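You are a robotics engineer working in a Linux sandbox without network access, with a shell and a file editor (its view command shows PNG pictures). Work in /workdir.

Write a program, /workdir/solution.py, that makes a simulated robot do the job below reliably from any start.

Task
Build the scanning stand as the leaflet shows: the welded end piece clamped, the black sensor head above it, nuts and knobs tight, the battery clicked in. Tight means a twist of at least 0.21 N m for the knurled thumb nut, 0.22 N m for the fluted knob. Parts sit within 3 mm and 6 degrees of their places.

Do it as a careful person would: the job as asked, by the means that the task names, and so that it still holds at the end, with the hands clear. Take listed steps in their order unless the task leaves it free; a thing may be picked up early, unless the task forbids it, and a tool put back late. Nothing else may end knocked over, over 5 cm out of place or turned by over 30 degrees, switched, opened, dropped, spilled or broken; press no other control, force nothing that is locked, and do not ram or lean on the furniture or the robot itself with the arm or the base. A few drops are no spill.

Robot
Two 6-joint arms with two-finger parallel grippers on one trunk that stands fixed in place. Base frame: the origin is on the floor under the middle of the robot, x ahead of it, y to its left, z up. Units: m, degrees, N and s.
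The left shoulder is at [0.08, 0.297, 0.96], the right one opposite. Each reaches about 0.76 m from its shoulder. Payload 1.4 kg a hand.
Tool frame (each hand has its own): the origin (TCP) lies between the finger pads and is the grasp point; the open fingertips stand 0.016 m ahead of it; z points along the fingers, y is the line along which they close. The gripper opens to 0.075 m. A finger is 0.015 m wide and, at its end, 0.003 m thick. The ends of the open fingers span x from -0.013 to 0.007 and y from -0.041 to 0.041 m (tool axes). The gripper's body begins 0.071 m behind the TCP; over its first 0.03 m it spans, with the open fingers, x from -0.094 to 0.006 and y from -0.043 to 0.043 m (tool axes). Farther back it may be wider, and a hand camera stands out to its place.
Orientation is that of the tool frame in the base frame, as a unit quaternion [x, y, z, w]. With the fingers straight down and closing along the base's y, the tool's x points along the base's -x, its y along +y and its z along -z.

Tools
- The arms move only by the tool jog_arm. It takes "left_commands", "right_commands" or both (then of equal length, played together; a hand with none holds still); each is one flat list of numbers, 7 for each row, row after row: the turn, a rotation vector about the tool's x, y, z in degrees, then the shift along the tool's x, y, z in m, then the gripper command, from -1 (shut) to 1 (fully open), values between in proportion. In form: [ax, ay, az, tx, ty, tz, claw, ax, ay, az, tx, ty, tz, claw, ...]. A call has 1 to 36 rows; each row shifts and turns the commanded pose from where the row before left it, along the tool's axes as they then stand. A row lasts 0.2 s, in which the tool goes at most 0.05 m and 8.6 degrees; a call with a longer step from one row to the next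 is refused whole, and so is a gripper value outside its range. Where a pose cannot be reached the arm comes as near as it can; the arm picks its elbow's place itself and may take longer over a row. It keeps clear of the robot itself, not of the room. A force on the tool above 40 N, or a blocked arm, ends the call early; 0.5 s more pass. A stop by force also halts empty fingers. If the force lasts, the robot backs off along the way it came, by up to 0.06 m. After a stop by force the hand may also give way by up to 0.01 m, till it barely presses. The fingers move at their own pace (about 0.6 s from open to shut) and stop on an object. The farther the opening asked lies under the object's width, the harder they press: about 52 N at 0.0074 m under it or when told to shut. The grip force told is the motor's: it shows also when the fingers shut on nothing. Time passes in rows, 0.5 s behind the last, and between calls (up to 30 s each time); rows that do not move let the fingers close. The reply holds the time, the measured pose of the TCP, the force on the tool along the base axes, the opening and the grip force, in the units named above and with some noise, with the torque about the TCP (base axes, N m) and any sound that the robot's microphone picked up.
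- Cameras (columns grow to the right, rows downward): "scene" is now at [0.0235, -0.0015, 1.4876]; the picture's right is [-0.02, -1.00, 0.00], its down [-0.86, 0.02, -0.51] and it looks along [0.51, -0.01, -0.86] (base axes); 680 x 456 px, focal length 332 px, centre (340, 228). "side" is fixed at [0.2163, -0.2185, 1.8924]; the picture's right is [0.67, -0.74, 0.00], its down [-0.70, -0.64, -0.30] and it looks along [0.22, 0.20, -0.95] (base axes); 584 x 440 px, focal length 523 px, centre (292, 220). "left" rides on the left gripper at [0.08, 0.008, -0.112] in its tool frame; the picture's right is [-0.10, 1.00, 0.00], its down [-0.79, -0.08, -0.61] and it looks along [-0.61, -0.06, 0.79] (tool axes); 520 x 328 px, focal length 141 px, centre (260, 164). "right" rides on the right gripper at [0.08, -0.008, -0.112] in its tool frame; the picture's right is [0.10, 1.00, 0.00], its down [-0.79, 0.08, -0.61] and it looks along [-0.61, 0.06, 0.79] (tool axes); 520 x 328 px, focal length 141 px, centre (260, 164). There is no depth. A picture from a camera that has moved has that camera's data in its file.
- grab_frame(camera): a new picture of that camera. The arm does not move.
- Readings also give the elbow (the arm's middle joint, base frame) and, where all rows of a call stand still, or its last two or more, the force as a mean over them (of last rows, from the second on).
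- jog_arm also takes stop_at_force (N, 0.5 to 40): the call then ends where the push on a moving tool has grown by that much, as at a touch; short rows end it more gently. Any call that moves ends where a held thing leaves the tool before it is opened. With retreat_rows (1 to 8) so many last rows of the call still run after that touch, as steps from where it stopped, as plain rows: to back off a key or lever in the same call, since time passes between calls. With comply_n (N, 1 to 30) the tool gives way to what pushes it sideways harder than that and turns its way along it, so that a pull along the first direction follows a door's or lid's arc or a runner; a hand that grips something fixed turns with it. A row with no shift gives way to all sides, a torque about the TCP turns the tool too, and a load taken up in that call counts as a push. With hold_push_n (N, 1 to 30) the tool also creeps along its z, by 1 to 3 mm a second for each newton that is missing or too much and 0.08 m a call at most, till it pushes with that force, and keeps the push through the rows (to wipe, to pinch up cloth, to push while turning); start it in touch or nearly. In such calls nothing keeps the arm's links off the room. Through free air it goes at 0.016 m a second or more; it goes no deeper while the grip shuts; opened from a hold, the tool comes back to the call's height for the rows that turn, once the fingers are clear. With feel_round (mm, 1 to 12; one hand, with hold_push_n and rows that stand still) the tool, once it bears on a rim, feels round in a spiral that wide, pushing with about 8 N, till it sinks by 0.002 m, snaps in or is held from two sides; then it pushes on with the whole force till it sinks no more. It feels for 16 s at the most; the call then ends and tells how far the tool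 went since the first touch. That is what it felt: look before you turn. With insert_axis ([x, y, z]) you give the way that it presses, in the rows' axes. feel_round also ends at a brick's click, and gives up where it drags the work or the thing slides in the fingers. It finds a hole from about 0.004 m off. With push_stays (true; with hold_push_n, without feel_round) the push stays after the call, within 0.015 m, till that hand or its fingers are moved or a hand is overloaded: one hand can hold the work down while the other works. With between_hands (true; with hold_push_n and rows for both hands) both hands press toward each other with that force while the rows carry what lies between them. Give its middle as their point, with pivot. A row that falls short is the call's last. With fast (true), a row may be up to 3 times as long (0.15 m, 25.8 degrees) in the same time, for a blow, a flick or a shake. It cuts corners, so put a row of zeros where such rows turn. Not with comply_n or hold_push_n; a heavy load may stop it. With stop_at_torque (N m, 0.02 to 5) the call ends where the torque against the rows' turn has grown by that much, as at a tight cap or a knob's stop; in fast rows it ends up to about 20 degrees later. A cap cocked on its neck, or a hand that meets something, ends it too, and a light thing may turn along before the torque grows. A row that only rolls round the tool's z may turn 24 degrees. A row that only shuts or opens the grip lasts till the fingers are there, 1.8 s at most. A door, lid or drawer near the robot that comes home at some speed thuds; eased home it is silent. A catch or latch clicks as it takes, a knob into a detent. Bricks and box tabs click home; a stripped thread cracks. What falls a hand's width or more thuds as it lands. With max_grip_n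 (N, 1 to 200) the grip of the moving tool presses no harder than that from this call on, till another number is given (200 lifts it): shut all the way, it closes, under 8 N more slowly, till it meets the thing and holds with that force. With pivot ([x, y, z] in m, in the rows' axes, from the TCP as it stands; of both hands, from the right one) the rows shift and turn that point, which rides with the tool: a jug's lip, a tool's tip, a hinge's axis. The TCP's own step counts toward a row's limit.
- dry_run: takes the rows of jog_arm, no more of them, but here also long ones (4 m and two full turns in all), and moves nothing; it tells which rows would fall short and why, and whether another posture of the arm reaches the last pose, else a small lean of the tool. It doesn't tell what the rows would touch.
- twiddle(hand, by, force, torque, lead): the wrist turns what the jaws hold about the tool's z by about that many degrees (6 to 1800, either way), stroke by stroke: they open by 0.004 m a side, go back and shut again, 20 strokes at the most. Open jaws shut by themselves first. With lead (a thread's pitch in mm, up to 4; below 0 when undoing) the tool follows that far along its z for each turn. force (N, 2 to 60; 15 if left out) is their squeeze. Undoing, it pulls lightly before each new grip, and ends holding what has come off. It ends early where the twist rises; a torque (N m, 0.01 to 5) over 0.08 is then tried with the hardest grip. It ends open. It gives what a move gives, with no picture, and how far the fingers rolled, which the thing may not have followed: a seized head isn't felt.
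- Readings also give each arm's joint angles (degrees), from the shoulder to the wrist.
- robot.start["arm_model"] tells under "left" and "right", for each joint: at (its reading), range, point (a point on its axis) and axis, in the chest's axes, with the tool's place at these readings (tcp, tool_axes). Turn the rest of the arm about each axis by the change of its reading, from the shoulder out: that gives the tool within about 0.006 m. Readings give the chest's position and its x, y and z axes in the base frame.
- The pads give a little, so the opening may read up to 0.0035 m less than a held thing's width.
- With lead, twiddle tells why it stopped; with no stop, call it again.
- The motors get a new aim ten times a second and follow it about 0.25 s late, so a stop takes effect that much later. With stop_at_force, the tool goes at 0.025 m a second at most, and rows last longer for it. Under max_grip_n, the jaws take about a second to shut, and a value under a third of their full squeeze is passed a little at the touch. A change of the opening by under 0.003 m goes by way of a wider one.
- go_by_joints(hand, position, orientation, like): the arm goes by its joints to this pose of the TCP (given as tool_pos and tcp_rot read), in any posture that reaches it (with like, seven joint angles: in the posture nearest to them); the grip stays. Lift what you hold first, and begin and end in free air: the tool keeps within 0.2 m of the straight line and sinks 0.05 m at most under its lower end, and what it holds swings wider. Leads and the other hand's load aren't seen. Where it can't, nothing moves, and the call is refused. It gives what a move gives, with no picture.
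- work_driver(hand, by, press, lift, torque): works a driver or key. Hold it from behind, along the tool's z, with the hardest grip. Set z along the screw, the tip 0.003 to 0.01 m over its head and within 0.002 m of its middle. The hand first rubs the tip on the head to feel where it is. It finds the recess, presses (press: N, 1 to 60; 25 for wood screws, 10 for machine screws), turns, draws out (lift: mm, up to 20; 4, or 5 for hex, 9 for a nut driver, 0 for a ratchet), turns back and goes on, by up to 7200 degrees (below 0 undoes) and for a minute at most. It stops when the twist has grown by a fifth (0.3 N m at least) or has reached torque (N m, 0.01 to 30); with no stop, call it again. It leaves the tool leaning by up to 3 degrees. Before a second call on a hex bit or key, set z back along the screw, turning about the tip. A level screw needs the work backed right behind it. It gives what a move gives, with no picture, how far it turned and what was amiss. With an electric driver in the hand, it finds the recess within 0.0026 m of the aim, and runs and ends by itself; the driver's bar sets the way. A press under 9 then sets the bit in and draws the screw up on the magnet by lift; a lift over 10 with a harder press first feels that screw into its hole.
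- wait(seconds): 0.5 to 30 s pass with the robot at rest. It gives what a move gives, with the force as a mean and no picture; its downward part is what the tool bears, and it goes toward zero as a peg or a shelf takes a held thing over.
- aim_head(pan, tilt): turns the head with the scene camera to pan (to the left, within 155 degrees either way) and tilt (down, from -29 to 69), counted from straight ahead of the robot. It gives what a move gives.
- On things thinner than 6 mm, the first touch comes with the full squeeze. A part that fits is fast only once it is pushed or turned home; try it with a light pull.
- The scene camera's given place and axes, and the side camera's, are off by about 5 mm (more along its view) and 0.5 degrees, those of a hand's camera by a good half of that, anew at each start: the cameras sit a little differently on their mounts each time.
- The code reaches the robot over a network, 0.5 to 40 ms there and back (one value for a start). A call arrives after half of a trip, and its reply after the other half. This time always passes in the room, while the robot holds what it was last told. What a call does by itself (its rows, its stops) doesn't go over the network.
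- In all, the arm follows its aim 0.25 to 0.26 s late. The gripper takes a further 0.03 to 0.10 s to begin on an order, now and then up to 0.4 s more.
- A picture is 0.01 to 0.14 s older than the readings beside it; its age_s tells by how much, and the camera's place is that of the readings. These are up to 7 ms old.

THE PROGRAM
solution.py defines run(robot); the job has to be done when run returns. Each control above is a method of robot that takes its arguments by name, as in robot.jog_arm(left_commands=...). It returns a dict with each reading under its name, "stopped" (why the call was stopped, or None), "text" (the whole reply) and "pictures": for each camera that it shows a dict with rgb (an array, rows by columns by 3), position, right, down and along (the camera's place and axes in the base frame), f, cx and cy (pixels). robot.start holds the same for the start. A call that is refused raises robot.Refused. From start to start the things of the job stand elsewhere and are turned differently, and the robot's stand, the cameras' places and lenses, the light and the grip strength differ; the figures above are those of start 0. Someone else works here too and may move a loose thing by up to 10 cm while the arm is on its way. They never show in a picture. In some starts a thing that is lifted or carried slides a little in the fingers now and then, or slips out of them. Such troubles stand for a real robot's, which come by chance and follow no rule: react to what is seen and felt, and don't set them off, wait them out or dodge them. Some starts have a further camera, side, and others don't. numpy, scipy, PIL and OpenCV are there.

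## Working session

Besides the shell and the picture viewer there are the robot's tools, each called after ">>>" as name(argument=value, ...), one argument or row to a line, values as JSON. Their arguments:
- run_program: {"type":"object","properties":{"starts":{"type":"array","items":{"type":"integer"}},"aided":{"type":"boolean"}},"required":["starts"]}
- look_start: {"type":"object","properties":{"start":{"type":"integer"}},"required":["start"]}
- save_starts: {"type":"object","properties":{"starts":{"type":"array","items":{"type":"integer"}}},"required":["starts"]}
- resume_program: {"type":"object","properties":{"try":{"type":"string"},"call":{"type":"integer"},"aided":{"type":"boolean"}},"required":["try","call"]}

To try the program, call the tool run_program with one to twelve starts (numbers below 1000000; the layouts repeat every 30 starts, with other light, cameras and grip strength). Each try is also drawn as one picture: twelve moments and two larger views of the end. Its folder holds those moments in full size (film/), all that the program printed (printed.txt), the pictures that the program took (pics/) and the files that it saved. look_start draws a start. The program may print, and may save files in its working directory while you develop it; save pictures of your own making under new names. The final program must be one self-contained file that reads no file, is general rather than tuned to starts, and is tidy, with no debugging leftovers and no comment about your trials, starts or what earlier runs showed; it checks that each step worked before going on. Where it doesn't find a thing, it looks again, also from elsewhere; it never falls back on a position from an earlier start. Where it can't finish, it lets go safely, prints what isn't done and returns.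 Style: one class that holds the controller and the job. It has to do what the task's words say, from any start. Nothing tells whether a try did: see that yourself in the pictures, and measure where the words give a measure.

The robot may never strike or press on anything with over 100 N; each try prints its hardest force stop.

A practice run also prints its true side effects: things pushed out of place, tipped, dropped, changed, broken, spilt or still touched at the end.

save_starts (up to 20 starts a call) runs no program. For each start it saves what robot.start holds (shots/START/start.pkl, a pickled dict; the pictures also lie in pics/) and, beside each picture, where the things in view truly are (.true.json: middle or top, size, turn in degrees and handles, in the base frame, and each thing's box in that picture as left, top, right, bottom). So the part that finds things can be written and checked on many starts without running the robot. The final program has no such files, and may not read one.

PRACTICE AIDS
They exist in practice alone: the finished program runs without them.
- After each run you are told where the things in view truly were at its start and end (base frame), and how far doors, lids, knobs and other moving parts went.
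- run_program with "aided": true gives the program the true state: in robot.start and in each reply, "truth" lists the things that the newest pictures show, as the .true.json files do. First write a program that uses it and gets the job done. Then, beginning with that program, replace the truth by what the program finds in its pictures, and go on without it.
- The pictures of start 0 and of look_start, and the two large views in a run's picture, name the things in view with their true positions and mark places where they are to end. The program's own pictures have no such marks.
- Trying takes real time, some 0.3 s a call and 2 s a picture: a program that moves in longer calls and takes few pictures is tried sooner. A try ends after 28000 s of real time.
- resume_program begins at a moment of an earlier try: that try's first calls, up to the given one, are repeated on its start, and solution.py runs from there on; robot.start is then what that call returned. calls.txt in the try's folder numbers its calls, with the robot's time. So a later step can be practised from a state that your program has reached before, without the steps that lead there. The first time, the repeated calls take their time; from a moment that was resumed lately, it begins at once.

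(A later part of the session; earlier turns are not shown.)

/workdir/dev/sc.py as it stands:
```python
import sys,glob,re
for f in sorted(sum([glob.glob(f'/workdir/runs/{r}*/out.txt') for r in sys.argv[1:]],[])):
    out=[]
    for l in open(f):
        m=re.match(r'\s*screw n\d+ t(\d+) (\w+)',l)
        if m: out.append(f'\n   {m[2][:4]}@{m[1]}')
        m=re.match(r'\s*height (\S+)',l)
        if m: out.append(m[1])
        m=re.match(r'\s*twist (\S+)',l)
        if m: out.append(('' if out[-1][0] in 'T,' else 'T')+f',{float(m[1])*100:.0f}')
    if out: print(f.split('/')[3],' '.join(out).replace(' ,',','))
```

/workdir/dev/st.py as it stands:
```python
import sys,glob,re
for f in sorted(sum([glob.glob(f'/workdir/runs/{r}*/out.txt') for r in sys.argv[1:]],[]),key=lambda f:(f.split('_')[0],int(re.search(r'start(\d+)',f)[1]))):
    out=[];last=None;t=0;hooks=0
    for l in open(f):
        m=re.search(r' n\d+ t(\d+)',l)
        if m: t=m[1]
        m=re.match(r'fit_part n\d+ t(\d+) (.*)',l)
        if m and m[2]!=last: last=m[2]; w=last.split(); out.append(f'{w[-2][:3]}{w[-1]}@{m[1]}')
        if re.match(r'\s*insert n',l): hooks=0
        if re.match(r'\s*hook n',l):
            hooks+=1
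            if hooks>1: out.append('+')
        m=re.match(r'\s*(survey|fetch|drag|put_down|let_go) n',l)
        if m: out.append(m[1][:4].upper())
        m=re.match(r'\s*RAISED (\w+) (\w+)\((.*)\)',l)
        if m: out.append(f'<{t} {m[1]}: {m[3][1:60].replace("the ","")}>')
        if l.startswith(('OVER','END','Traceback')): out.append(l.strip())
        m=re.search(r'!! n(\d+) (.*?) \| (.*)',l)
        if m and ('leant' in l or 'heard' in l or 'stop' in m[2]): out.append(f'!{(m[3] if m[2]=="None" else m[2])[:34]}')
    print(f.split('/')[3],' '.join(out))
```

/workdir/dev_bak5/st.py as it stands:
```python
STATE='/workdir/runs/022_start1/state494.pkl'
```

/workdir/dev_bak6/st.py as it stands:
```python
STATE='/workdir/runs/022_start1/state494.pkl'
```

```bash
cd /workdir/dev; wc -l p*.py; python3 st.py 031; python3 sc.py 031 | head -40
```

```text
    93 p10_geom.py
    93 p20_shapes.py
   209 p30_vision.py
   205 p40_arm.py
   199 p50_parts.py
   213 p60_spot.py
   256 p70_motion.py
   121 p80_calib.py
   169 p81_find.py
   104 p82_plan.py
   146 p83_handle.py
   100 p84_insert.py
    71 p85_screw.py
   160 p86_fetch.py
    90 p87_job.py
    11 pl.py
  2240 total
031_start30 SURV <109 inspect: locating pin is not where it was'> SURV SURV <229 inspect: reference target is not where it was'> <260 inspect: reference target is not where it was'> <279 inspect: reference target is not where it was'> <312 inspect: reference target is not where it was'> but0@334 but1@375 but2@421 pin0@484 pin1@550 + pie0@630 cla0@719 cla1@892 FETC FETC FETC DRAG <1010 inspect: strap clamp is not where it was'> FETC nut0@1132 + + + + + <1238 insert: knurled thumb nut does not go into its seat'> PUT_ nut1@1543 !stopped in row 8 (left hand): the  <1578 fit_part: knurled thumb nut slipped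 out of fingers'> SURV tar0@1858 tar1@1911 pos0@1959 pos1@2006 bri0@2064 kno0@2115 kno1@2415 + + + + + <2529 insert: fluted knob does not go into its seat'> PUT_ hea0@2842 bat0@2923 !heard: snap END 2984.9
031_start32 SURV FETC but0@225 but1@276 but2@313 pin0@361 pin1@406 pie0@448 cla0@492 cla1@552 nut0@603 FETC FETC + + + + + <779 insert: knurled thumb nut does not go into its seat'> PUT_ nut1@1038 tar0@1274 tar1@1318 pos0@1376 pos1@1433 bri0@1498 kno0@1563 + kno1@1880 FETC hea0@2232 bat0@2299 !heard: snap END 2367.2
031_start34 SURV but0@176 but1@276 but2@317 pin0@367 pin1@422 pie0@470 cla0@514 cla1@566 FETC DRAG <621 inspect: strap clamp is not where it was'> SURV FETC DRAG <713 inspect: strap clamp is not where it was'> SURV FETC DRAG <808 inspect: strap clamp is not where it was'> SURV FETC DRAG <903 inspect: strap clamp is not where it was'> SURV <923 inspect: strap clamp is not where it was'> FETC <948 fetch: attempt to get argmax of an empty sequence') Traceback (mos> FETC <973 fetch: attempt to get argmax of an empty sequence') Traceback (mos> FETC <999 fetch: attempt to get argmax of an empty sequence') Traceback (mos> FETC <1027 fetch: attempt to get argmax of an empty sequence') Traceback (mos> FETC <1054 fetch: attempt to get argmax of an empty sequence') Traceback (mos> FETC <1081 fetch: attempt to get argmax of an empty sequence') Traceback (mos> END 1098.8
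031_start35 SURV but0@165 but1@209 but2@266 <280 pick: rest button slipped out of fingers'> SURV <301 inspect: rest button is not where it was'> pin0@435 pin1@475 pie0@528 FETC FETC FETC !stopped in row 4 (right hand): the <647 pick: welded end piece slipped out of fingers'> SURV !stopped in row 4 (right hand): the <691 pick: welded end piece slipped out of fingers'> SURV cla0@763 FETC DRAG FETC DRAG <866 inspect: strap clamp is not where it was'> FETC <890 fetch: attempt to get argmax of an empty sequence') Traceback (mos> FETC <909 fetch: attempt to get argmax of an empty sequence') Traceback (mos> FETC <929 fetch: attempt to get argmax of an empty sequence') Traceback (mos> FETC <948 fetch: attempt to get argmax of an empty sequence') Traceback (mos> FETC <968 fetch: attempt to get argmax of an empty sequence') Traceback (mos> FETC <985 fetch: attempt to get argmax of an empty sequence') Traceback (mos> FETC <1002 fetch: attempt to get argmax of an empty sequence') Traceback (mos> FETC <1024 fetch: attempt to get argmax of an empty sequence') Traceback (mos> FETC <1047 pick: strap clamp is not between fingers'> END 1084.2
031_start36 but0@140 but1@195 FETC FETC FETC FETC FETC FETC FETC DRAG <481 inspect: rest button is not where it was'> FETC DRAG <537 inspect: rest button is not where it was'> FETC but2@694 pin0@739 pin1@797 pie0@846 cla0@891 FETC cla1@1047 nut0@1096 nut1@1327 <1376 screw: knurled thumb nut is not on its stud'> SURV <1568 inspect: knurled thumb nut is not where it was'> <1664 inspect: knurled thumb nut is not where it was'> <1664 survey: a knurled thumb nut is nowhere to be seen'> SURV <1823 inspect: knurled thumb nut is not where it was'> <1832 inspect: knurled thumb nut is not where it was'> <1879 inspect: knurled thumb nut is not where it was'> <1927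 inspect: knurled thumb nut is not where it was'> <2037 inspect: knurled thumb nut is not where it was'> <2037 survey: a knurled thumb nut is nowhere to be seen'> SURV <2117 inspect: knurled thumb nut is not where it was'> <2155 inspect: knurled thumb nut is not where it was'> <2202 inspect: knurled thumb nut is not where it was'> <2202 survey: a knurled thumb nut is nowhere to be seen'> SURV <2369 inspect: knurled thumb nut is not where it was'> <2387 inspect: knurled thumb nut is not where it was'> <2491 inspect: knurled thumb nut is not where it was'> <2585 inspect: knurled thumb nut is not where it was'> <2629 inspect: knurled thumb nut is not where it was'> <2629 survey: a knurled thumb nut is nowhere to be seen'> SURV <2691 inspect: knurled thumb nut is not where it was'> <2708 inspect: knurled thumb nut is not where it was'> <2746 inspect: knurled thumb nut is not where it was'> <2746 survey: a knurled thumb nut is nowhere to be seen'> SURV <2926 inspect: knurled thumb nut is not where it was'> <2935 inspect: knurled thumb nut is not where it was'> <3004 inspect: knurled thumb nut is not where it was'> <3120 inspect: knurled thumb nut is not where it was'> <3120 survey: a knurled thumb nut is nowhere to be seen'> SURV <3193 inspect: knurled thumb nut is not where it was'> <3242 inspect: knurled thumb nut is not where it was'> <3285 inspect: knurled thumb nut is not where it was'> <3285 survey: a knurled thumb nut is nowhere to be seen'> SURV <3473 inspect: knurled thumb nut is not where it was'> <3481 inspect: knurled thumb nut is not where it was'> <3511 inspect: knurled thumb nut is not where it was'> <3565 inspect: knurled thumb nut is not where it was'> <3582 inspect: knurled thumb nut is not where it was'> <3652 inspect: knurled thumb nut is not where it was'>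 <3652 survey: a knurled thumb nut is nowhere to be seen'> OVER 3743.1
031_start37 SURV <169 inspect: reference target is not where it was'> <202 inspect: reference target is not where it was'> <212 inspect: reference target is not where it was'> <243 inspect: reference target is not where it was'> but0@254 but1@298 but2@356 pin0@399 pin1@441 pie0@488 cla0@531 FETC FETC FETC FETC FETC DRAG FETC cla1@892 FETC DRAG nut0@1016 !stopped in row 25 (right hand): th !stopped in row 28 (right hand): th nut1@1269 <1286 track: knurled thumb nut has been moved'> SURV tar0@1554 tar1@1598 pos0@1639 pos1@1695 <1706 track: square post has been moved'> SURV <1728 inspect: square post is not where it was'> SURV <1749 inspect: square post is not where it was'> <1767 inspect: square post is not where it was'> <1775 inspect: square post is not where it was'> <1787 inspect: square post is not where it was'> <1803 inspect: square post is not where it was'> SURV <1835 inspect: square post is not where it was'> FETC <1860 fetch: no hand can get at square post'> FETC <1876 fetch: no hand can get at square post'> FETC <1892 fetch: no hand can get at square post'> FETC <1908 fetch: no hand can get at square post'> END 1919.3
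031_start44 SURV SURV <174 inspect: reference target is not where it was'> <198 inspect: reference target is not where it was'> but0@250 <250 inspect: rest button is not where it was'> SURV <293 inspect: rest button is not where it was'> <308 inspect: rest button is not where it was'> <329 inspect: rest button is not where it was'> <358 inspect: rest button is not where it was'> but1@427 but2@470 <480 pick: left arm does not reach so far'> FETC FETC + + + + + <722 insert: rest button does not go into its seat'> PUT_ pin0@803 pin1@848 pie0@891 cla0@938 cla1@995 nut0@1046 nut1@1290 tar0@1548 tar1@1593 pos0@1635 pos1@1727 <1727 inspect: square post is not where it was'> !heard: thud, thud <1746 inspect: square post is not where it was'> SURV <1763 inspect: square post is not where it was'> <1790 inspect: square post is not where it was'> <1815 inspect: square post is not where it was'> <1839 inspect: square post is not where it was'> <1875 inspect: square post is not where it was'> <1900 inspect: square post is not where it was'> <1935 inspect: square post is not where it was'> <1960 inspect: square post is not where it was'> <2001 inspect: square post is not where it was'> <2011 inspect: square post is not where it was'> <2036 inspect: square post is not where it was'> <2060 inspect: square post is not where it was'> <2071 inspect: square post is not where it was'> <2103 inspect: square post is not where it was'> <2103 survey: a square post is nowhere to be seen'> SURV <2168 inspect: square post is not where it was'> SURV <2201 inspect: square post is not where it was'> SURV <2221 inspect: square post is not where it was'> <2263 inspect: square post is not where it was'> <2316 inspect: square post is not where it was'> <2386 inspect: square post is not where it was'> <2422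 inspect: square post is not where it was'> <2443 inspect: square post is not where it was'> SURV <2466 inspect: square post is not where it was'> <2508 inspect: square post is not where it was'> <2556 inspect: square post is not where it was'> <2585 inspect: square post is not where it was'> <2625 inspect: square post is not where it was'> <2660 inspect: square post is not where it was'> <2685 inspect: square post is not where it was'> SURV <2707 inspect: square post is not where it was'> <2733 inspect: square post is not where it was'> <2758 inspect: square post is not where it was'> <2795 inspect: square post is not where it was'> <2838 inspect: square post is not where it was'> <2892 inspect: square post is not where it was'> <2959 inspect: square post is not where it was'> <2985 inspect: square post is not where it was'> <2993 inspect: square post is not where it was'> <2993 survey: a square post is nowhere to be seen'> SURV <3033 inspect: square post is not where it was'> <3065 inspect: square post is not where it was'> <3117 inspect: square post is not where it was'> <3141 inspect: square post is not where it was'> <3167 inspect: square post is not where it was'> <3192 inspect: square post is not where it was'> <3206 inspect: square post is not where it was'> <3258 inspect: square post is not where it was'> FETC <3301 fetch: no hand can get at square post'> <3308 inspect: square post is not where it was'> END 3327.0
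031_start46 but0@140 but1@190 + but2@276 pin0@320 pin1@364 pie0@416 cla0@472 <487 pick: strap clamp is not between fingers'> SURV <539 pick: strap clamp is not between fingers'> SURV cla1@671 nut0@732 nut1@982 tar0@1219 tar1@1266 pos0@1320 pos1@1380 bri0@1446 <1516 confirm: sensor bridge does not sit in its place'> + + <1632 confirm: sensor bridge does not sit in its place'> + + + + + <1804 insert: sensor bridge does not go into its seat'> PUT_ kno0@1930 !stopped in row 13 (right hand): th kno1@2221 + !heard: thud !stopped in row 36 (right hand): th <2303 park: right arm was stopped in row 36 (right hand): arm w> <2317 park: right arm fell short of its way'> <2324 park: right arm fell short of its way'> <2330 park: right arm fell short of its way'> <2336 park: right arm fell short of its way'> <2343 park: right arm fell short of its way'> <2349 park: right arm fell short of its way'> <2356 park: right arm fell short of its way'> <2362 park: right arm fell short of its way'> <2369 park: right arm fell short of its way'> <2371 park: right arm fell short of its way'> <2377 park: right arm fell short of its way'> <2383 park: right arm fell short of its way'> END 2391.7
031_start48 but0@146 but1@194 + but2@265 <274 track: rest button has been moved'> SURV FETC FETC pin0@470 pin1@523 pie0@571 cla0@628 cla1@792 <808 pick: strap clamp slipped out of fingers'> SURV nut0@888 FETC DRAG <948 inspect: knurled thumb nut is not where it was'> SURV FETC nut1@1367 <1382 pick: knurled thumb nut slipped out of fingers'> SURV tar0@1726 tar1@1780 pos0@1822 pos1@1944 + bri0@2012 kno0@2096 kno1@2417 <2482 release: right arm does not reach so far'> !stopped in row 18 (left hand): the !stopped (left hand): the held thin hea0@2832 bat0@2941 !heard: snap END 2997.2
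031_start52 SURV SURV <172 inspect: square post is not where it was'> <211 inspect: square post is not where it was'> <219 inspect: square post is not where it was'> FETC but0@372 but1@423 but2@465 pin0@511 pin1@551 pie0@606 cla0@651 + cla1@760 FETC nut0@849 FETC DRAG <923 inspect: knurled thumb nut is not where it was'> SURV FETC DRAG <1024 inspect: knurled thumb nut is not where it was'> SURV FETC DRAG <1120 inspect: knurled thumb nut is not where it was'> SURV FETC nut1@1616 tar0@1900 tar1@1954 pos0@2008 pos1@2061 bri0@2116 + + + + + <2219 insert: sensor bridge does not go into its seat'> PUT_ kno0@2310 kno1@2604 + hea0@3006 bat0@3094 !heard: snap END 3154.0
031_start53 SURV <118 inspect: rest button is not where it was'> SURV but0@204 FETC but1@328 but2@398 + + pin0@518 pin1@622 pie0@681 cla0@724 FETC FETC FETC cla1@973 FETC FETC nut0@1103 nut1@1373 !stopped in row 33 (left hand): the tar0@1626 tar1@1682 pos0@1751 pos1@1808 bri0@1879 + <1951 confirm: sensor bridge does not sit in its place'> <2015 confirm: sensor bridge does not sit in its place'> kno0@2083 kno1@2367 !stopped in row 22 (left hand): the !stopped in row 18 (left hand): the hea0@2668 bat0@2747 !heard: snap END 2807.7
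031_start56 SURV <120 inspect: rest button is not where it was'> but0@199 but1@261 but2@311 pin0@373 pin1@422 pie0@467 <481 pick: welded end piece is not between fingers'> SURV cla0@556 cla1@652 nut0@710 nut1@947 tar0@1212 FETC FETC tar1@1402 pos0@1453 <1453 inspect: square post is not where it was'> SURV <1474 inspect: square post is not where it was'> <1516 inspect: square post is not where it was'> <1566 inspect: square post is not where it was'> <1580 inspect: square post is not where it was'> <1609 inspect: square post is not where it was'> <1648 inspect: square post is not where it was'> <1690 inspect: square post is not where it was'> <1713 inspect: square post is not where it was'> <1748 inspect: square post is not where it was'> <1778 inspect: square post is not where it was'> <1793 inspect: square post is not where it was'> <1793 survey: a square post is nowhere to be seen'> SURV <1828 inspect: square post is not where it was'> <1854 inspect: square post is not where it was'> <1861 inspect: square post is not where it was'> <1895 inspect: square post is not where it was'> <1947 inspect: square post is not where it was'> <1968 inspect: square post is not where it was'> <1994 inspect: square post is not where it was'> <2022 inspect: square post is not where it was'> <2052 inspect: square post is not where it was'> <2062 inspect: square post is not where it was'> <2084 inspect: square post is not where it was'> <2103 inspect: square post is not where it was'> <2103 survey: a square post is nowhere to be seen'> SURV <2179 inspect: square post is not where it was'> <2206 inspect: square post is not where it was'> <2259 inspect: square post is not where it was'> <2278 inspect: square post is not where it was'> <2306 inspect: square post is not where it was'> <2321 inspect: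 square post is not where it was'> <2330 inspect: square post is not where it was'> <2353 inspect: square post is not where it was'> <2376 inspect: square post is not where it was'> <2394 inspect: square post is not where it was'> <2438 inspect: square post is not where it was'> <2467 inspect: square post is not where it was'> <2467 survey: a square post is nowhere to be seen'> SURV <2531 inspect: square post is not where it was'> <2571 inspect: square post is not where it was'> <2580 inspect: square post is not where it was'> <2616 inspect: square post is not where it was'> <2651 inspect: square post is not where it was'> <2662 inspect: square post is not where it was'> <2683 inspect: square post is not where it was'> <2690 inspect: square post is not where it was'> <2708 inspect: square post is not where it was'> <2740 inspect: square post is not where it was'> <2749 inspect: square post is not where it was'> <2766 inspect: square post is not where it was'> <2813 inspect: square post is not where it was'> + + pos1@3048 <3048 inspect: square post is not where it was'> SURV <3077 inspect: square post is not where it was'> <3129 inspect: square post is not where it was'> <3136 inspect: square post is not where it was'> <3174 inspect: square post is not where it was'> <3192 inspect: square post is not where it was'> <3217 inspect: square post is not where it was'> <3265 inspect: square post is not where it was'> <3295 inspect: square post is not where it was'> <3317 inspect: square post is not where it was'> <3343 inspect: square post is not where it was'> <3385 inspect: square post is not where it was'> <3396 inspect: square post is not where it was'> SURV <3416 inspect: square post is not where it was'> <3441 inspect: square post is not where it was'> <3470 inspect: square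 post is not where it was'> <3488 inspect: square post is not where it was'> <3518 inspect: square post is not where it was'> FETC <3549 fetch: no hand can get at square post'> OVER 3555.1
031_start30 
   knur@1337 7.5 6.6 6.0 5.1 4.3 3.6 2.9 2.0 1.2 0.4 T,0,5,2,4,4,9,6,3,5,8,5,8,8,6,6,10,8,10,9,1,13,6,12,11,22,27,37,34,50 -0.3 T,-5,48,51 
   knur@1666 7.8 7.0 6.2 5.3 4.6 3.9 2.9 2.2 1.3 0.4 T,4,7,6,5,44,18,21,21,21,19,21,16,20,16,21,25,23,26,21,21,45,72 
   flut@2178 8.4 7.8 7.5 6.9 6.4 5.9 5.3 4.8 4.3 3.8 3.3 2.7 2.2 1.8 1.0 0.7 0.8 0.9 0.9 T,5,48,66 
   flut@2635 8.2 7.7 7.2 6.7 6.1 5.7 5.2 4.5 4.1 3.6 2.9 2.2 1.7 1.1 0.4 T,10,14,12,14,17,12,18,21,35,47,53
031_start32 
   knur@853 7.5 6.7 5.9 5.1 4.5 3.6 2.9 2.2 1.4 0.6 -0.2 T,4,10,25,24,31,39,42,61 
   knur@1086 7.8 6.9 6.0 5.2 4.5 3.7 2.7 2.2 1.4 0.6 -0.2 T,1,27,46,54 
   flut@1646 8.4 7.5 7.3 6.9 6.2 5.7 5.4 4.8 4.3 4.0 3.3 2.9 2.4 2.0 1.3 0.9 1.0 0.9 0.8 T,-3,53,67 
   flut@1992 7.3 7.6 7.0 6.5 5.7 5.3 4.9 4.7 3.9 3.4 2.6 2.1 1.4 0.7 0.9 0.9 0.9 T,8,52,79
031_start36 
   knur@1147 7.3 6.3 5.6 4.8 3.9 3.2 2.4 1.6 0.8 -0.1 T,5,5,10,8,16,24,32,48,51 
   knur@1376 7.5 6.6 5.8 5.1 4.3 3.6 2.9 2.0 1.2 0.4
031_start37 
   knur@1053 7.3 6.6 6.0 5.0 4.4 3.5 2.8 2.2 1.4 1.1 0.7 -0.3 T,-1,8,13,19,37,47,58 
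   knur@1364 7.7 6.9 6.1 5.2 4.3 3.6 2.7 2.1 1.4 0.6 0.0 T,-2,19,36,45,57
031_start44 
   knur@1091 7.5 6.7 5.9 5.2 4.5 3.7 2.9 2.1 1.4 0.7 -0.3 T,7,16,17,18,16,16,68,55 
   knur@1356 7.6 6.9 6.0 5.3 4.5 3.6 2.8 2.1 1.5 0.7 -0.0 T,5,28,48,58
031_start46 
   knur@787 7.3 6.5 5.6 4.8 4.0 3.2 2.3 1.5 0.7 0.0 T,-4,7,5,10,12,8,10,10,5,9,7,13,22,35,45,55 
   knur@1030 7.8 6.9 6.3 5.5 4.6 3.8 2.9 2.0 1.4 0.7 0.0 T,5,37,46,51 
   flut@1995 8.1 7.4 7.1 6.5 6.1 5.4 4.9 4.3 3.8 3.5 3.0 2.4 1.9 1.5 1.0 0.8 0.6 0.7 T,11,60,74
031_start48 
   knur@1139 7.6 7.0 6.3 5.7 5.1 4.5 3.8 3.2 2.5 2.0 1.4 0.9 0.1 T,2,10,9,12,10,16,19,40,44,58 
   knur@1451 7.5 7.0 6.6 6.1 5.7 5.2 4.9 4.4 3.9 3.5 3.0 2.7 2.2 1.7 1.4 0.9 0.5 -0.1 T,-7,9,8,5,10,27,34,46,58 
   flut@2159 7.7 7.3 6.9 6.4 5.9 5.5 5.3 4.5 4.1 3.8 3.2 2.7 2.3 1.9 1.5 1.2 0.8 0.6 0.7 0.7 T,3,59,74 
   flut@2556 9.0 8.7 8.2 7.9 7.6 7.2 6.8 6.5 6.0 5.6 5.3 4.9 4.4 4.1 3.8 3.3 2.8 2.5 2.0 1.6 1.5 1.6 1.6 T,2,53,61
031_start52 
   knur@1385 7.4 6.9 6.5 5.9 5.3 4.9 4.2 3.7 3.0 2.5 1.9 1.4 1.0 0.4 T,-3,4,11,6,2,7,6,11,11,6,8,14,16,24,31,39,47,40,48 
   knur@1668 7.6 6.9 6.6 6.0 5.6 5.0 4.5 4.0 3.4 2.9 2.4 1.8 1.5 0.9 0.7 -0.0 T,3,21,20,41,50,63 
   flut@2369 8.1 7.8 7.0 6.8 6.7 6.0 5.8 4.7 4.6 4.1 3.6 3.3 3.1 2.2 1.7 1.3 0.9 0.2 T,-3,24,27,40,44,64 
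   flut@2735 9.1 8.6 8.2 7.5 7.3 6.3 6.3 5.8 5.4 4.6 4.6 3.8 3.4 3.2 2.8 2.3 2.0 1.6 1.7 1.7 T,1,60,74
031_start53 
   knur@1161 7.2 6.3 5.6 4.8 4.2 3.6 2.7 2.0 1.1 0.8 -0.2 T,-1,15,17,22,33,34,45,62 
   knur@1423 6.9 7.3 6.8 6.1 5.2 4.1 3.7 2.9 2.1 1.3 -0.9 T,-4,31,39,49,59 
   flut@2152 8.0 7.8 6.6 6.1 5.6 5.2 4.6 4.1 3.6 3.1 2.5 2.0 1.6 1.2 0.8 0.2 T,-0,12,16,26,39,48,59 
   flut@2422 8.6 8.4 7.8 7.2 6.7 6.2 5.7 5.0 4.6 3.7 3.1 2.4 1.8 1.2 0.9 0.7 0.8 0.7 T,-1,52,68
031_start56 
   knur@750 6.9 6.2 5.1 4.6 3.7 2.9 2.1 1.4 0.6 -0.2 T,6,6,9,6,3,4,6,1,7,13,9,10,17,23,34,48,58 
```

```bash
cd /workdir/dev; cat p10_geom.py p20_shapes.py p50_parts.py
```

```text
"""Builds the scanning stand with two arms, guided by the head and hand cameras.

Poses are 4 x 4 matrices in metres, shapes are written in millimetres, angles in degrees.
"""
from contextlib import suppress
from functools import cache
from types import SimpleNamespace as Record

import cv2
import numpy as np
from scipy.sparse.csgraph import dijkstra
from scipy.spatial import ConvexHull
from scipy.spatial.transform import Rotation

MM = 0.001
X, Y, Z = np.eye(3)
ORIGIN = np.eye(4)
SIDES = (1, -1)


# ------------------------------------------------------------------ poses

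def unit(v):
    return v / np.maximum(np.linalg.norm(v, axis=-1, keepdims=True), 1e-12)


def pose(shift=(0, 0, 0), turn=(0, 0, 0)):
    """The pose, or stack of poses, with this shift and this rotation vector."""
    shift, turn = np.broadcast_arrays(np.asarray(shift, float), np.asarray(turn, float))
    out = np.zeros(shift.shape[:-1] + (4, 4))
    turned = Rotation.from_rotvec(np.radians(turn.reshape(-1, 3)))
    out[..., :3, :3] = turned.as_matrix().reshape(shift.shape + (3,))
    out[..., :3, 3] = shift
    out[..., 3, 3] = 1
    return out


def spin(axis, degrees):
    """The turn, or stack of turns, about this unit axis."""
    cross, turn = np.zeros((4, 4)), np.radians(degrees)[..., None, None]
    cross[:3, :3] = (0, -axis[2], axis[1]), (axis[2], 0, -axis[0]), (-axis[1], axis[0], 0)
    return ORIGIN + np.sin(turn) * cross + (1 - np.cos(turn)) * (cross @ cross)


def small_motion(six):
    return pose(six[..., :3], six[..., 3:])


def inverse(frame):
    out = np.zeros_like(frame)
    out[..., :3, :3] = np.swapaxes(frame[..., :3, :3], -1, -2)
    out[..., :3, 3] = -np.einsum('...ij,...j->...i', out[..., :3, :3], frame[..., :3, 3])
    out[..., 3, 3] = 1
    return out


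def apply(frame, points):
    """Points of a frame in its parent's axes; a stack of frames gives a stack of point sets."""
    turned = points @ np.swapaxes(frame[..., :3, :3], -1, -2)
    return turned + (frame[..., None, :3, 3] if np.ndim(points) > 1 else frame[..., :3, 3])


def shifted(frame, shift):
    out = frame.copy()
    out[..., :3, 3] += shift
    return out


def about(point, motion):
    """The motion, taken about this point."""
    return pose(point) @ motion @ pose(-np.asarray(point))


def turn_between(start, end):
    """The rotation vector, in the parent's axes, that turns start into end."""
    return Rotation.from_matrix(end[:3, :3] @ start[:3, :3].T).as_rotvec(degrees=True)


def between(start, end, shares):
    """Poses on the straight way from start to end."""
    out = pose(turn=np.outer(shares, turn_between(start, end))) @ start
    out[:, :3, 3] = start[:3, 3] + np.outer(shares, end[:3, 3] - start[:3, 3])
    return out


def angle(a, b):
    return np.degrees(np.arccos(np.clip(np.sum(unit(a) * unit(b), -1), -1, 1)))


def heading(v):
    return np.degrees(np.arctan2(v[..., 1], v[..., 0]))


# ----------------------------------------------------------------- shapes
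# A shape is a set of convex solids and a table of edge samples. Each sample holds its place,
# its tangent, the normals of the two faces that meet there, and the length that it stands for.

def edge_samples(start, end, normal_a, normal_b, step=1.5):
    length = np.linalg.norm(end - start)
    count = max(1, round(length / step))
    places = start + np.outer((np.arange(count) + 0.5) / count, end - start)
    rest = np.r_[(end - start) / length, normal_a, normal_b, length / count * MM]
    return np.c_[places * MM, np.tile(rest, (count, 1))]


def solid(points, step=1.5):
    """The convex solid round these points."""
    points = np.asarray(points, float)
    hull = ConvexHull(points)
    normals, edges = hull.equations[:, :3], []
    for face, (corners, neighbours) in enumerate(zip(hull.simplices, hull.neighbors)):
        for k, other in enumerate(neighbours):
            if other > face and normals[face] @ normals[other] < 0.9999:
                ends = points[np.delete(corners, k)]
                edges.append(edge_samples(*ends, normals[face], normals[other], step))
    planes = np.unique(hull.equations.round(5), axis=0) * [1, 1, 1, MM]
    corners = points[hull.vertices] * MM
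    one = Record(corners=corners, planes=planes, colour=None, half=np.ptp(corners, axis=0) / 2,
                 middle=(corners.min(0) + corners.max(0)) / 2, round=len(corners) > 30)
    return Record(edges=np.vstack(edges), solids=[one])


def corners_of(xs, ys, zs):
    return np.stack(np.meshgrid(xs, ys, zs, indexing='ij'), -1).reshape(-1, 3).astype(float)


def box(length, width, low, high, x=0, y=0, step=1.5):
    xs, ys = (x - length / 2, x + length / 2), (y - width / 2, y + width / 2)
    return solid(corners_of(xs, ys, (low, high)), step)


def rim(radius, z, x=0, y=0, count=24):
    turns = np.arange(count) * 2 * np.pi / count
    radius = radius * 2 / (1 + np.cos(np.pi / count))
    return np.c_[x + radius * np.cos(turns), y + radius * np.sin(turns), np.full(count, z)]


def lathed(*profile, x=0, y=0):
    """The round solid through these (radius, height) pairs."""
    return solid(np.vstack([rim(radius, z, x, y, 32) for radius, z in profile]))


def ball(radius, z):
    slopes = np.radians(np.linspace(-82, 82, 12))
    return lathed(*zip(radius * np.cos(slopes), z + radius * np.sin(slopes)))


def drawn(points, normal=Z, closed=True):
    """A line on a face: the rim of a hole or the border of a marking."""
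    points = np.asarray(points, float)
    ends = np.roll(points, -1, 0) if closed else points[1:]
    edges = [edge_samples(a, b, normal, normal) for a, b in zip(points, ends)]
    return Record(edges=np.vstack(edges), solids=[])


def circle(radius, z, x=0, y=0, normal=Z):
    return drawn(rim(radius, z, x, y), normal)


def window(length, width, z, x=0, y=0):
    signs = np.array([(1, 1), (1, -1), (-1, -1), (-1, 1)])
    return drawn(np.c_[signs * (length / 2, width / 2) + (x, y), np.full(4, z)])


def painted(colour, *pieces):
    shape = joined(*pieces)
    shape.solids = [Record(**{**vars(one), 'colour': colour}) for one in shape.solids]
    return shape


def joined(*pieces):
    shape = Record(edges=np.vstack([piece.edges for piece in pieces]),
                   solids=[one for piece in pieces for one in piece.solids])
    shape.points = np.vstack([one.corners for one in shape.solids] or [shape.edges[:, :3]])
    shape.middle = (shape.points.min(0) + shape.points.max(0)) / 2
    shape.radius = np.linalg.norm(shape.points - shape.middle, axis=1).max()
    shape.marks = shape.edges[::len(shape.edges) // 100 + 1, :3]
    return shape


def moved(shape, frame):
    directions = (shape.edges[:, 3:12].reshape(-1, 3) @ frame[:3, :3].T).reshape(-1, 9)
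    return Record(edges=np.c_[apply(frame, shape.edges[:, :3]), directions, shape.edges[:, 12]],
                  solids=[solid(apply(frame, one.corners) / MM).solids[0] for one in shape.solids])


# ------------------------------------------------------------------- kit
# The bench's axes have their origin on the table top under the middle of the base plate.

DECK = 22
BLACK_RINGS = [(27, -50), (27, 50), (-27, 0)]
YELLOW_RINGS = [(-27, -50), (-27, 50)]
WHITE_RINGS = [(62, -100), (-62, 100)]
SPARE_HOLES = [(62, 0), (-62, 0), (62, 100), (-62, -100)]
SCREWS = [(x, y) for x in (-76, 76) for y in (-156, 156)]
UNEVEN = np.array([(*at, 0) for at in BLACK_RINGS + YELLOW_RINGS + WHITE_RINGS + SPARE_HOLES
                   + SCREWS]) * MM

PLATE = joined(
    box(180, 340, 0.5, DECK, step=3),
    *[circle(11.45, DECK, *at) for at in BLACK_RINGS + YELLOW_RINGS + WHITE_RINGS],
    *[circle(5.1, DECK, *at) for at in YELLOW_RINGS + WHITE_RINGS + SPARE_HOLES],
    *[painted('black', box(31.2, 31.2, DECK, 52, y=148 * s), window(18.5, 18.5, 52, y=148 * s),
              *[box(3.8, 13.3, DECK, 29.5, x, 103 * s) for x in (13.8, -13.8)]) for s in SIDES],
    *[lathed((3.8, DECK), (3.8, 64), y=84 * s) for s in SIDES])
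TABLE = joined(box(712, 1280, -40, 0, x=124, step=99))
LEAFLET = joined(box(2, 420, 0, 297, x=1, step=3))
RACKS = joined(
    box(88.5, 184, 0, 20, -121, 310, step=3),
    box(95, 12, 0, 16.5, 7.5, 371.5), box(95, 12, 0, 16.5, 7.5, 392),
    box(38, 102, 0, 4, 113, 318), *[box(28.5, 28.5, 4, 27, 113, 318 + 32 * s) for s in SIDES],
    box(12, 180, 0, 4, -156), *[box(70, 12, 0, 14, -156, 90 * s) for s in SIDES])
POST_RACK = pose([(113 * MM, (318 + 32 * s) * MM, 4 * MM) for s in SIDES])
BRIDGE_RACK = pose((-156 * MM, 0, 14 * MM), 90 * Z)

# What has the colour of a part on the plate and the racks without being one.
DARK_MARKS = joined(
    *[lathed((11.5, DECK - 1), (11.5, DECK), x=x, y=y) for x, y in BLACK_RINGS],
    *[lathed((5.5, DECK - 1), (5.5, DECK), x=x, y=y)
      for x, y in YELLOW_RINGS + WHITE_RINGS + SPARE_HOLES + SCREWS
      + [(x, y) for x in (-145, -97) for y in (239, 287, 335, 383)]],
    *[piece for s in SIDES for piece in (box(31.5, 31.5, DECK, 52, y=148 * s),
                                         box(32, 13.5, DECK, 29.5, y=103 * s))],
    box(95, 9, 0, 16.5, 7.5, 382))
YELLOW_MARKS, WHITE_MARKS = (
    joined(*[lathed((11.5, DECK - 1), (11.5, DECK), x=x, y=y) for x, y in rings])
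    for rings in (YELLOW_RINGS, WHITE_RINGS))
MARKS = {'black': [DARK_MARKS], 'olive': [DARK_MARKS], 'brass': [YELLOW_MARKS],
         'orange': [YELLOW_MARKS], 'white': [WHITE_MARKS]}


def grips(height, width, ways=(0,), xs=(0,), y=0, bite=8, cost=0.0, tilts=range(-63, 73, 9)):
    """Grips at these points of a part, which the fingertips pass by the bite.

    The hand leans by each of the tilts toward each of the ways.
    """
    return [Record(width=width * MM, cost=cost, point=np.array([x, y, height]) * MM, firm=True,
                   tool=pose(np.array([x, y, height]) * MM, way * Z) @ spin(Y, 180 - tilt)
                   @ pose((MM, 0, (bite - 16) * MM)))
            for x in xs for way in ways for tilt in tilts]


def peg_grips(width):
    """Grips on a peg that stands, lies, or stands on its head."""
    return (grips(25, width, bite=6.5)
            + grips(23, width, bite=2, cost=0.3, tilts=(-54, -45, -36, 36, 45, 54))
            + grips(21, width, bite=4.5, cost=0.3, tilts=(-105, -90, -75, 75, 90, 105, 180))
            + grips(6, 10, bite=2, cost=0.5, tilts=(-135, -126, -120, 120, 126, 135))
            + grips(4, 10, bite=2, cost=1, tilts=(-90, -75, 75, 90)))


def skin_of(shape, step=1.2 * MM):
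    """Points all over the surface of a shape."""
    low, high = shape.points.min(0), shape.points.max(0)
    points = corners_of(*[np.arange(a + 1e-4, b, step) for a, b in zip(low, high)])
    outside = np.min([(points @ one.planes[:, :3].T + one.planes[:, 3]).max(1)
                      for one in shape.solids], 0)
    return np.r_[points[(outside < 0) & (outside > -step)], shape.edges[:, :3]]


def pinch(skin, tool):
    """The grip, if any, that the fingers get on this surface; a skewed one only does to drag."""
    points = apply(inverse(tool), skin)
    least = np.interp(-points[:, 2], -FINGER[:, 0] * MM, FINGER[:, 1] * MM)
    inside = np.min([points[:, 0] - least, 6.5 * MM - points[:, 0], 0.016 - points[:, 2]], 0)
    inner, outer = points[inside > 2.5 * MM], points[inside > -MM]
    if len(inner) < 10:
        return None
    ends = np.array([inner[s * inner[:, 1] > (s * inner[:, 1]).max() - MM].mean(0) for s in SIDES])
    width, middle, span = np.ptp(outer[:, 1]), ends.mean(0), np.ptp(inner[:, 1])
    if not 0.01 < width < min(0.062, span + 1.5 * MM) or angle(ends[0] - ends[1], Y) > 25:
        return None
    near = points[np.linalg.norm((points - middle)[:, ::2], axis=1) < 0.012]
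    rocked = unit(Y + np.array([lean * axis for lean in (0.14, 0.4) for axis in (X, -X, Z, -Z)]))
    skewed = np.ptp(near @ rocked.T, axis=0).min() < np.ptp(near[:, 1]) - 0.8 * MM
    return Record(width=width, point=apply(tool, middle), tool=tool @ pose(middle[1] * Y),
                  cost=1.3 + 2 * skewed + (width - span) / MM + abs(middle[2] - 0.005) / 0.01,
                  firm=not skewed)


def entry(depth, lean=0, tip=(0, 0, 0), ways=range(0, 360, 30), thread=0):
    """How a part enters its seat: its tip meets the mouth at this depth above its end place.

    It is stroked over the mouth along one of the ways, leaning so that its low edge catches:
    forward for a peg, backward for a hole.
    """
    return Record(depth=depth * MM, lean=lean, tip=np.array(tip) * MM, thread=thread * MM,
                  ways=spin(Z, np.array(ways))[:, :3, 0])


def kind(shape, folds, weight, seats, entry, grips, rests=(0 * Y,)):
    """A sort of part.

    It looks alike so many times in a turn, and comes to rest tipped by the given rotation vectors.
    """
    tipped = pose(turn=rests)
    grips = [grip for grip in grips
             for balls in [hand_balls(0, round(grip.width / MM) + 8)]
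             if room(apply(grip.tool, balls[:, :3]), balls[:, 3], [(shape, ORIGIN)]) > 0]
    return Record(shape=shape, twins=spin(Z, np.arange(folds) * 360 / folds), round=folds == ROUND,
                  colour=next(one.colour for one in shape.solids if one.colour), grips=grips,
                  rests=shifted(tipped, -apply(tipped, shape.points).min(1) * Z), weight=weight,
                  seats=[pose(np.array(seat[:3]) * MM, seat[3] * Z) for seat in seats],
                  **vars(entry))


ROUND = 24
PEG_FOOT = DECK - 14
STEM = lathed((4.8, 0), (4.8, 14))
BOTH_WAYS, ACROSS, DIAGONALS = (0, 180), (90, 270), (45, 135, 225, 315)
FROM_BELOW = (-144, -135, -126, 126, 135, 144, 180)
PEGS = ('rest button', 'locating pin', 'reference target')
CARRIERS = ('sensor bridge', 'black sensor head')

# The parts in the leaflet's order.
KINDS = {
    'rest button': kind(
        joined(STEM, painted('black', lathed((9.85, 14.2), (9.85, 27.8)))),
        ROUND, 0.4, [(*at, PEG_FOOT, 0) for at in BLACK_RINGS], entry(14, 9),
        peg_grips(20), (0 * Y, 90 * Y, 70 * Y, 180 * Y)),
    'locating pin': kind(
        painted('brass', STEM, lathed((7.9, 14.2), (7.9, 27.6)),
                lathed((3.9, 27.6), (3.9, 34), (1.8, 41))),
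        ROUND, 0.4, [(*at, PEG_FOOT, 0) for at in YELLOW_RINGS], entry(14, 9),
        peg_grips(16), (0 * Y, 90 * Y)),
    'welded end piece': kind(
        painted('olive', box(130, 80, 0, 2.8), *[circle(4.4, 2.8, 50 * s, -27) for s in SIDES],
                box(56, 45, 2.8, 42.6, y=9.5), window(50, 39, 42.6, y=9.5)),
        1, 4.2, [(0, 0, 36, -90)], entry(13, tip=(0, -27, 0)),
        grips(28, 45, BOTH_WAYS, y=9.5, bite=12) + grips(28, 56, ACROSS, y=9.5, bite=12, cost=0.5)),
    'strap clamp': kind(
        painted('red', box(10, 22, 0, 16.8, x=-22), circle(4.5, 27, -3),
                solid(np.r_[corners_of((-27, 16), (-11, 11), (16.8, 27)),
                            corners_of((27,), (-8.9, 8.9), (16.8, 22.5))])),
        1, 1, [(0, -81, DECK, 90), (0, 81, DECK, -90)], entry(25, -8, (-3, 0, 17)),
        grips(22, 22, BOTH_WAYS, (-8,)) + grips(25, 22, BOTH_WAYS, (-8,), bite=6, cost=0.3),
        (21 * Y, 0 * Y, 90 * X, -90 * X, 180 * X)),
    'knurled thumb nut': kind(
        painted('brass', lathed((10.5, 0), (10.5, 5.3)), lathed((13.7, 5.3), (13.7, 16)),
                circle(4.15, 16)),
        ROUND, 0.6, [(0, -84, 49, 0), (0, 84, 49, 0)], entry(7.5, -8, thread=7.5),
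        grips(11, 27) + grips(11, 27, bite=5, cost=0.3)
        + grips(9, 27, bite=2, cost=1, tilts=FROM_BELOW), (0 * Y, 90 * Y, 180 * Y)),
    'reference target': kind(
        joined(STEM, lathed((4.2, 26), (4.2, 34)),
               painted('white', lathed((7.8, 14.3), (7.8, 26)), ball(12, 44))),
        ROUND, 0.4, [(*at, PEG_FOOT, 0) for at in WHITE_RINGS], entry(14, 9),
        grips(44, 24, tilts=range(-135, 136, 9)), (0 * Y, 81 * Y, 48 * Y)),
    'square post': kind(
        joined(painted('steel', box(18, 18, 0, 152)), lathed((3.8, 152), (3.8, 173))),
        4, 1.5, [(0, -148, DECK, 0), (0, 148, DECK, 0)], entry(30, 5, ways=DIAGONALS),
        grips(135, 18, bite=16) + grips(100, 18, bite=16), (0 * Y, 90 * Y)),
    'sensor bridge': kind(
        painted('blue', box(324, 56, 0, 8, step=3), circle(18, 8),
                *[joined(box(4.2, 40, 8, 16, 44 * s), circle(4.3, 8, 148 * s)) for s in SIDES]),
        2, 3.7, [(0, 0, 174, 90)], entry(21, -8, ways=ACROSS),
        grips(4, 56, bite=12) + grips(6, 56, bite=5, cost=1)
        + grips(4, 56, xs=(-25, 25), bite=12, cost=3)
        + grips(15, 4, (90,), (-44, 44), bite=1.5, cost=3.5)),
    'fluted knob': kind(
        painted('black', lathed((8.4, 0), (8.4, 7.7)),
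                lathed((16.5, 7.7), (16.5, 18), (11.5, 20.2), (3, 22))),
        ROUND, 0.3, [(0, -148, 182, 0), (0, 148, 182, 0)], entry(6, -8, thread=7),
        grips(13, 33, bite=9) + grips(13, 33, bite=5, cost=0.3)
        + grips(12, 33, bite=3, cost=1, tilts=FROM_BELOW), (0 * Y, 90 * Y, 38 * Y, 180 * Y)),
    'black sensor head': kind(
        joined(lathed((15, 0), (15, 22)), box(80, 49.5, 22, 31),
               painted('black', box(78, 49, 31, 73), box(51.2, 38.7, 73, 80.5),
                       window(45.2, 33, 80.5))),
        2, 3, [(0, 0, 160, 90)], entry(22),
        grips(55, 50, bite=14) + grips(65, 50, bite=9, cost=0.5)
        + grips(62, 50, xs=(-20, 20), bite=14, cost=2) + grips(82, 51, (90,), bite=4, cost=4)
        + grips(48, 50, xs=(-15, 15), cost=1, tilts=(-135, -117, -90, 90, 117, 135))
        + grips(77, 51, (90,), bite=3, cost=4, tilts=(-75, -60, -45, 45, 60, 75)),
        (0 * Y, 90 * Y, 90 * X, 180 * X)),
    'battery': kind(
        joined(painted('orange', box(43.6, 31.3, 0.5, 27.5)),
               *[box(32, 0.2, 12, 24, y=15.7 * s) for s in SIDES]),
        2, 0.6, [(0, 0, 234.5, 90)], entry(6, 5, ways=DIAGONALS),
        grips(21, 32, bite=10) + grips(21, 44, (90,), bite=10) + grips(22, 32, cost=0.3)
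        + grips(22, 44, (90,), cost=0.3)
        + grips(11, 44, (90,), cost=1, tilts=FROM_BELOW),
        (0 * Y, 90 * X, 90 * Y, 180 * X)),
}
```

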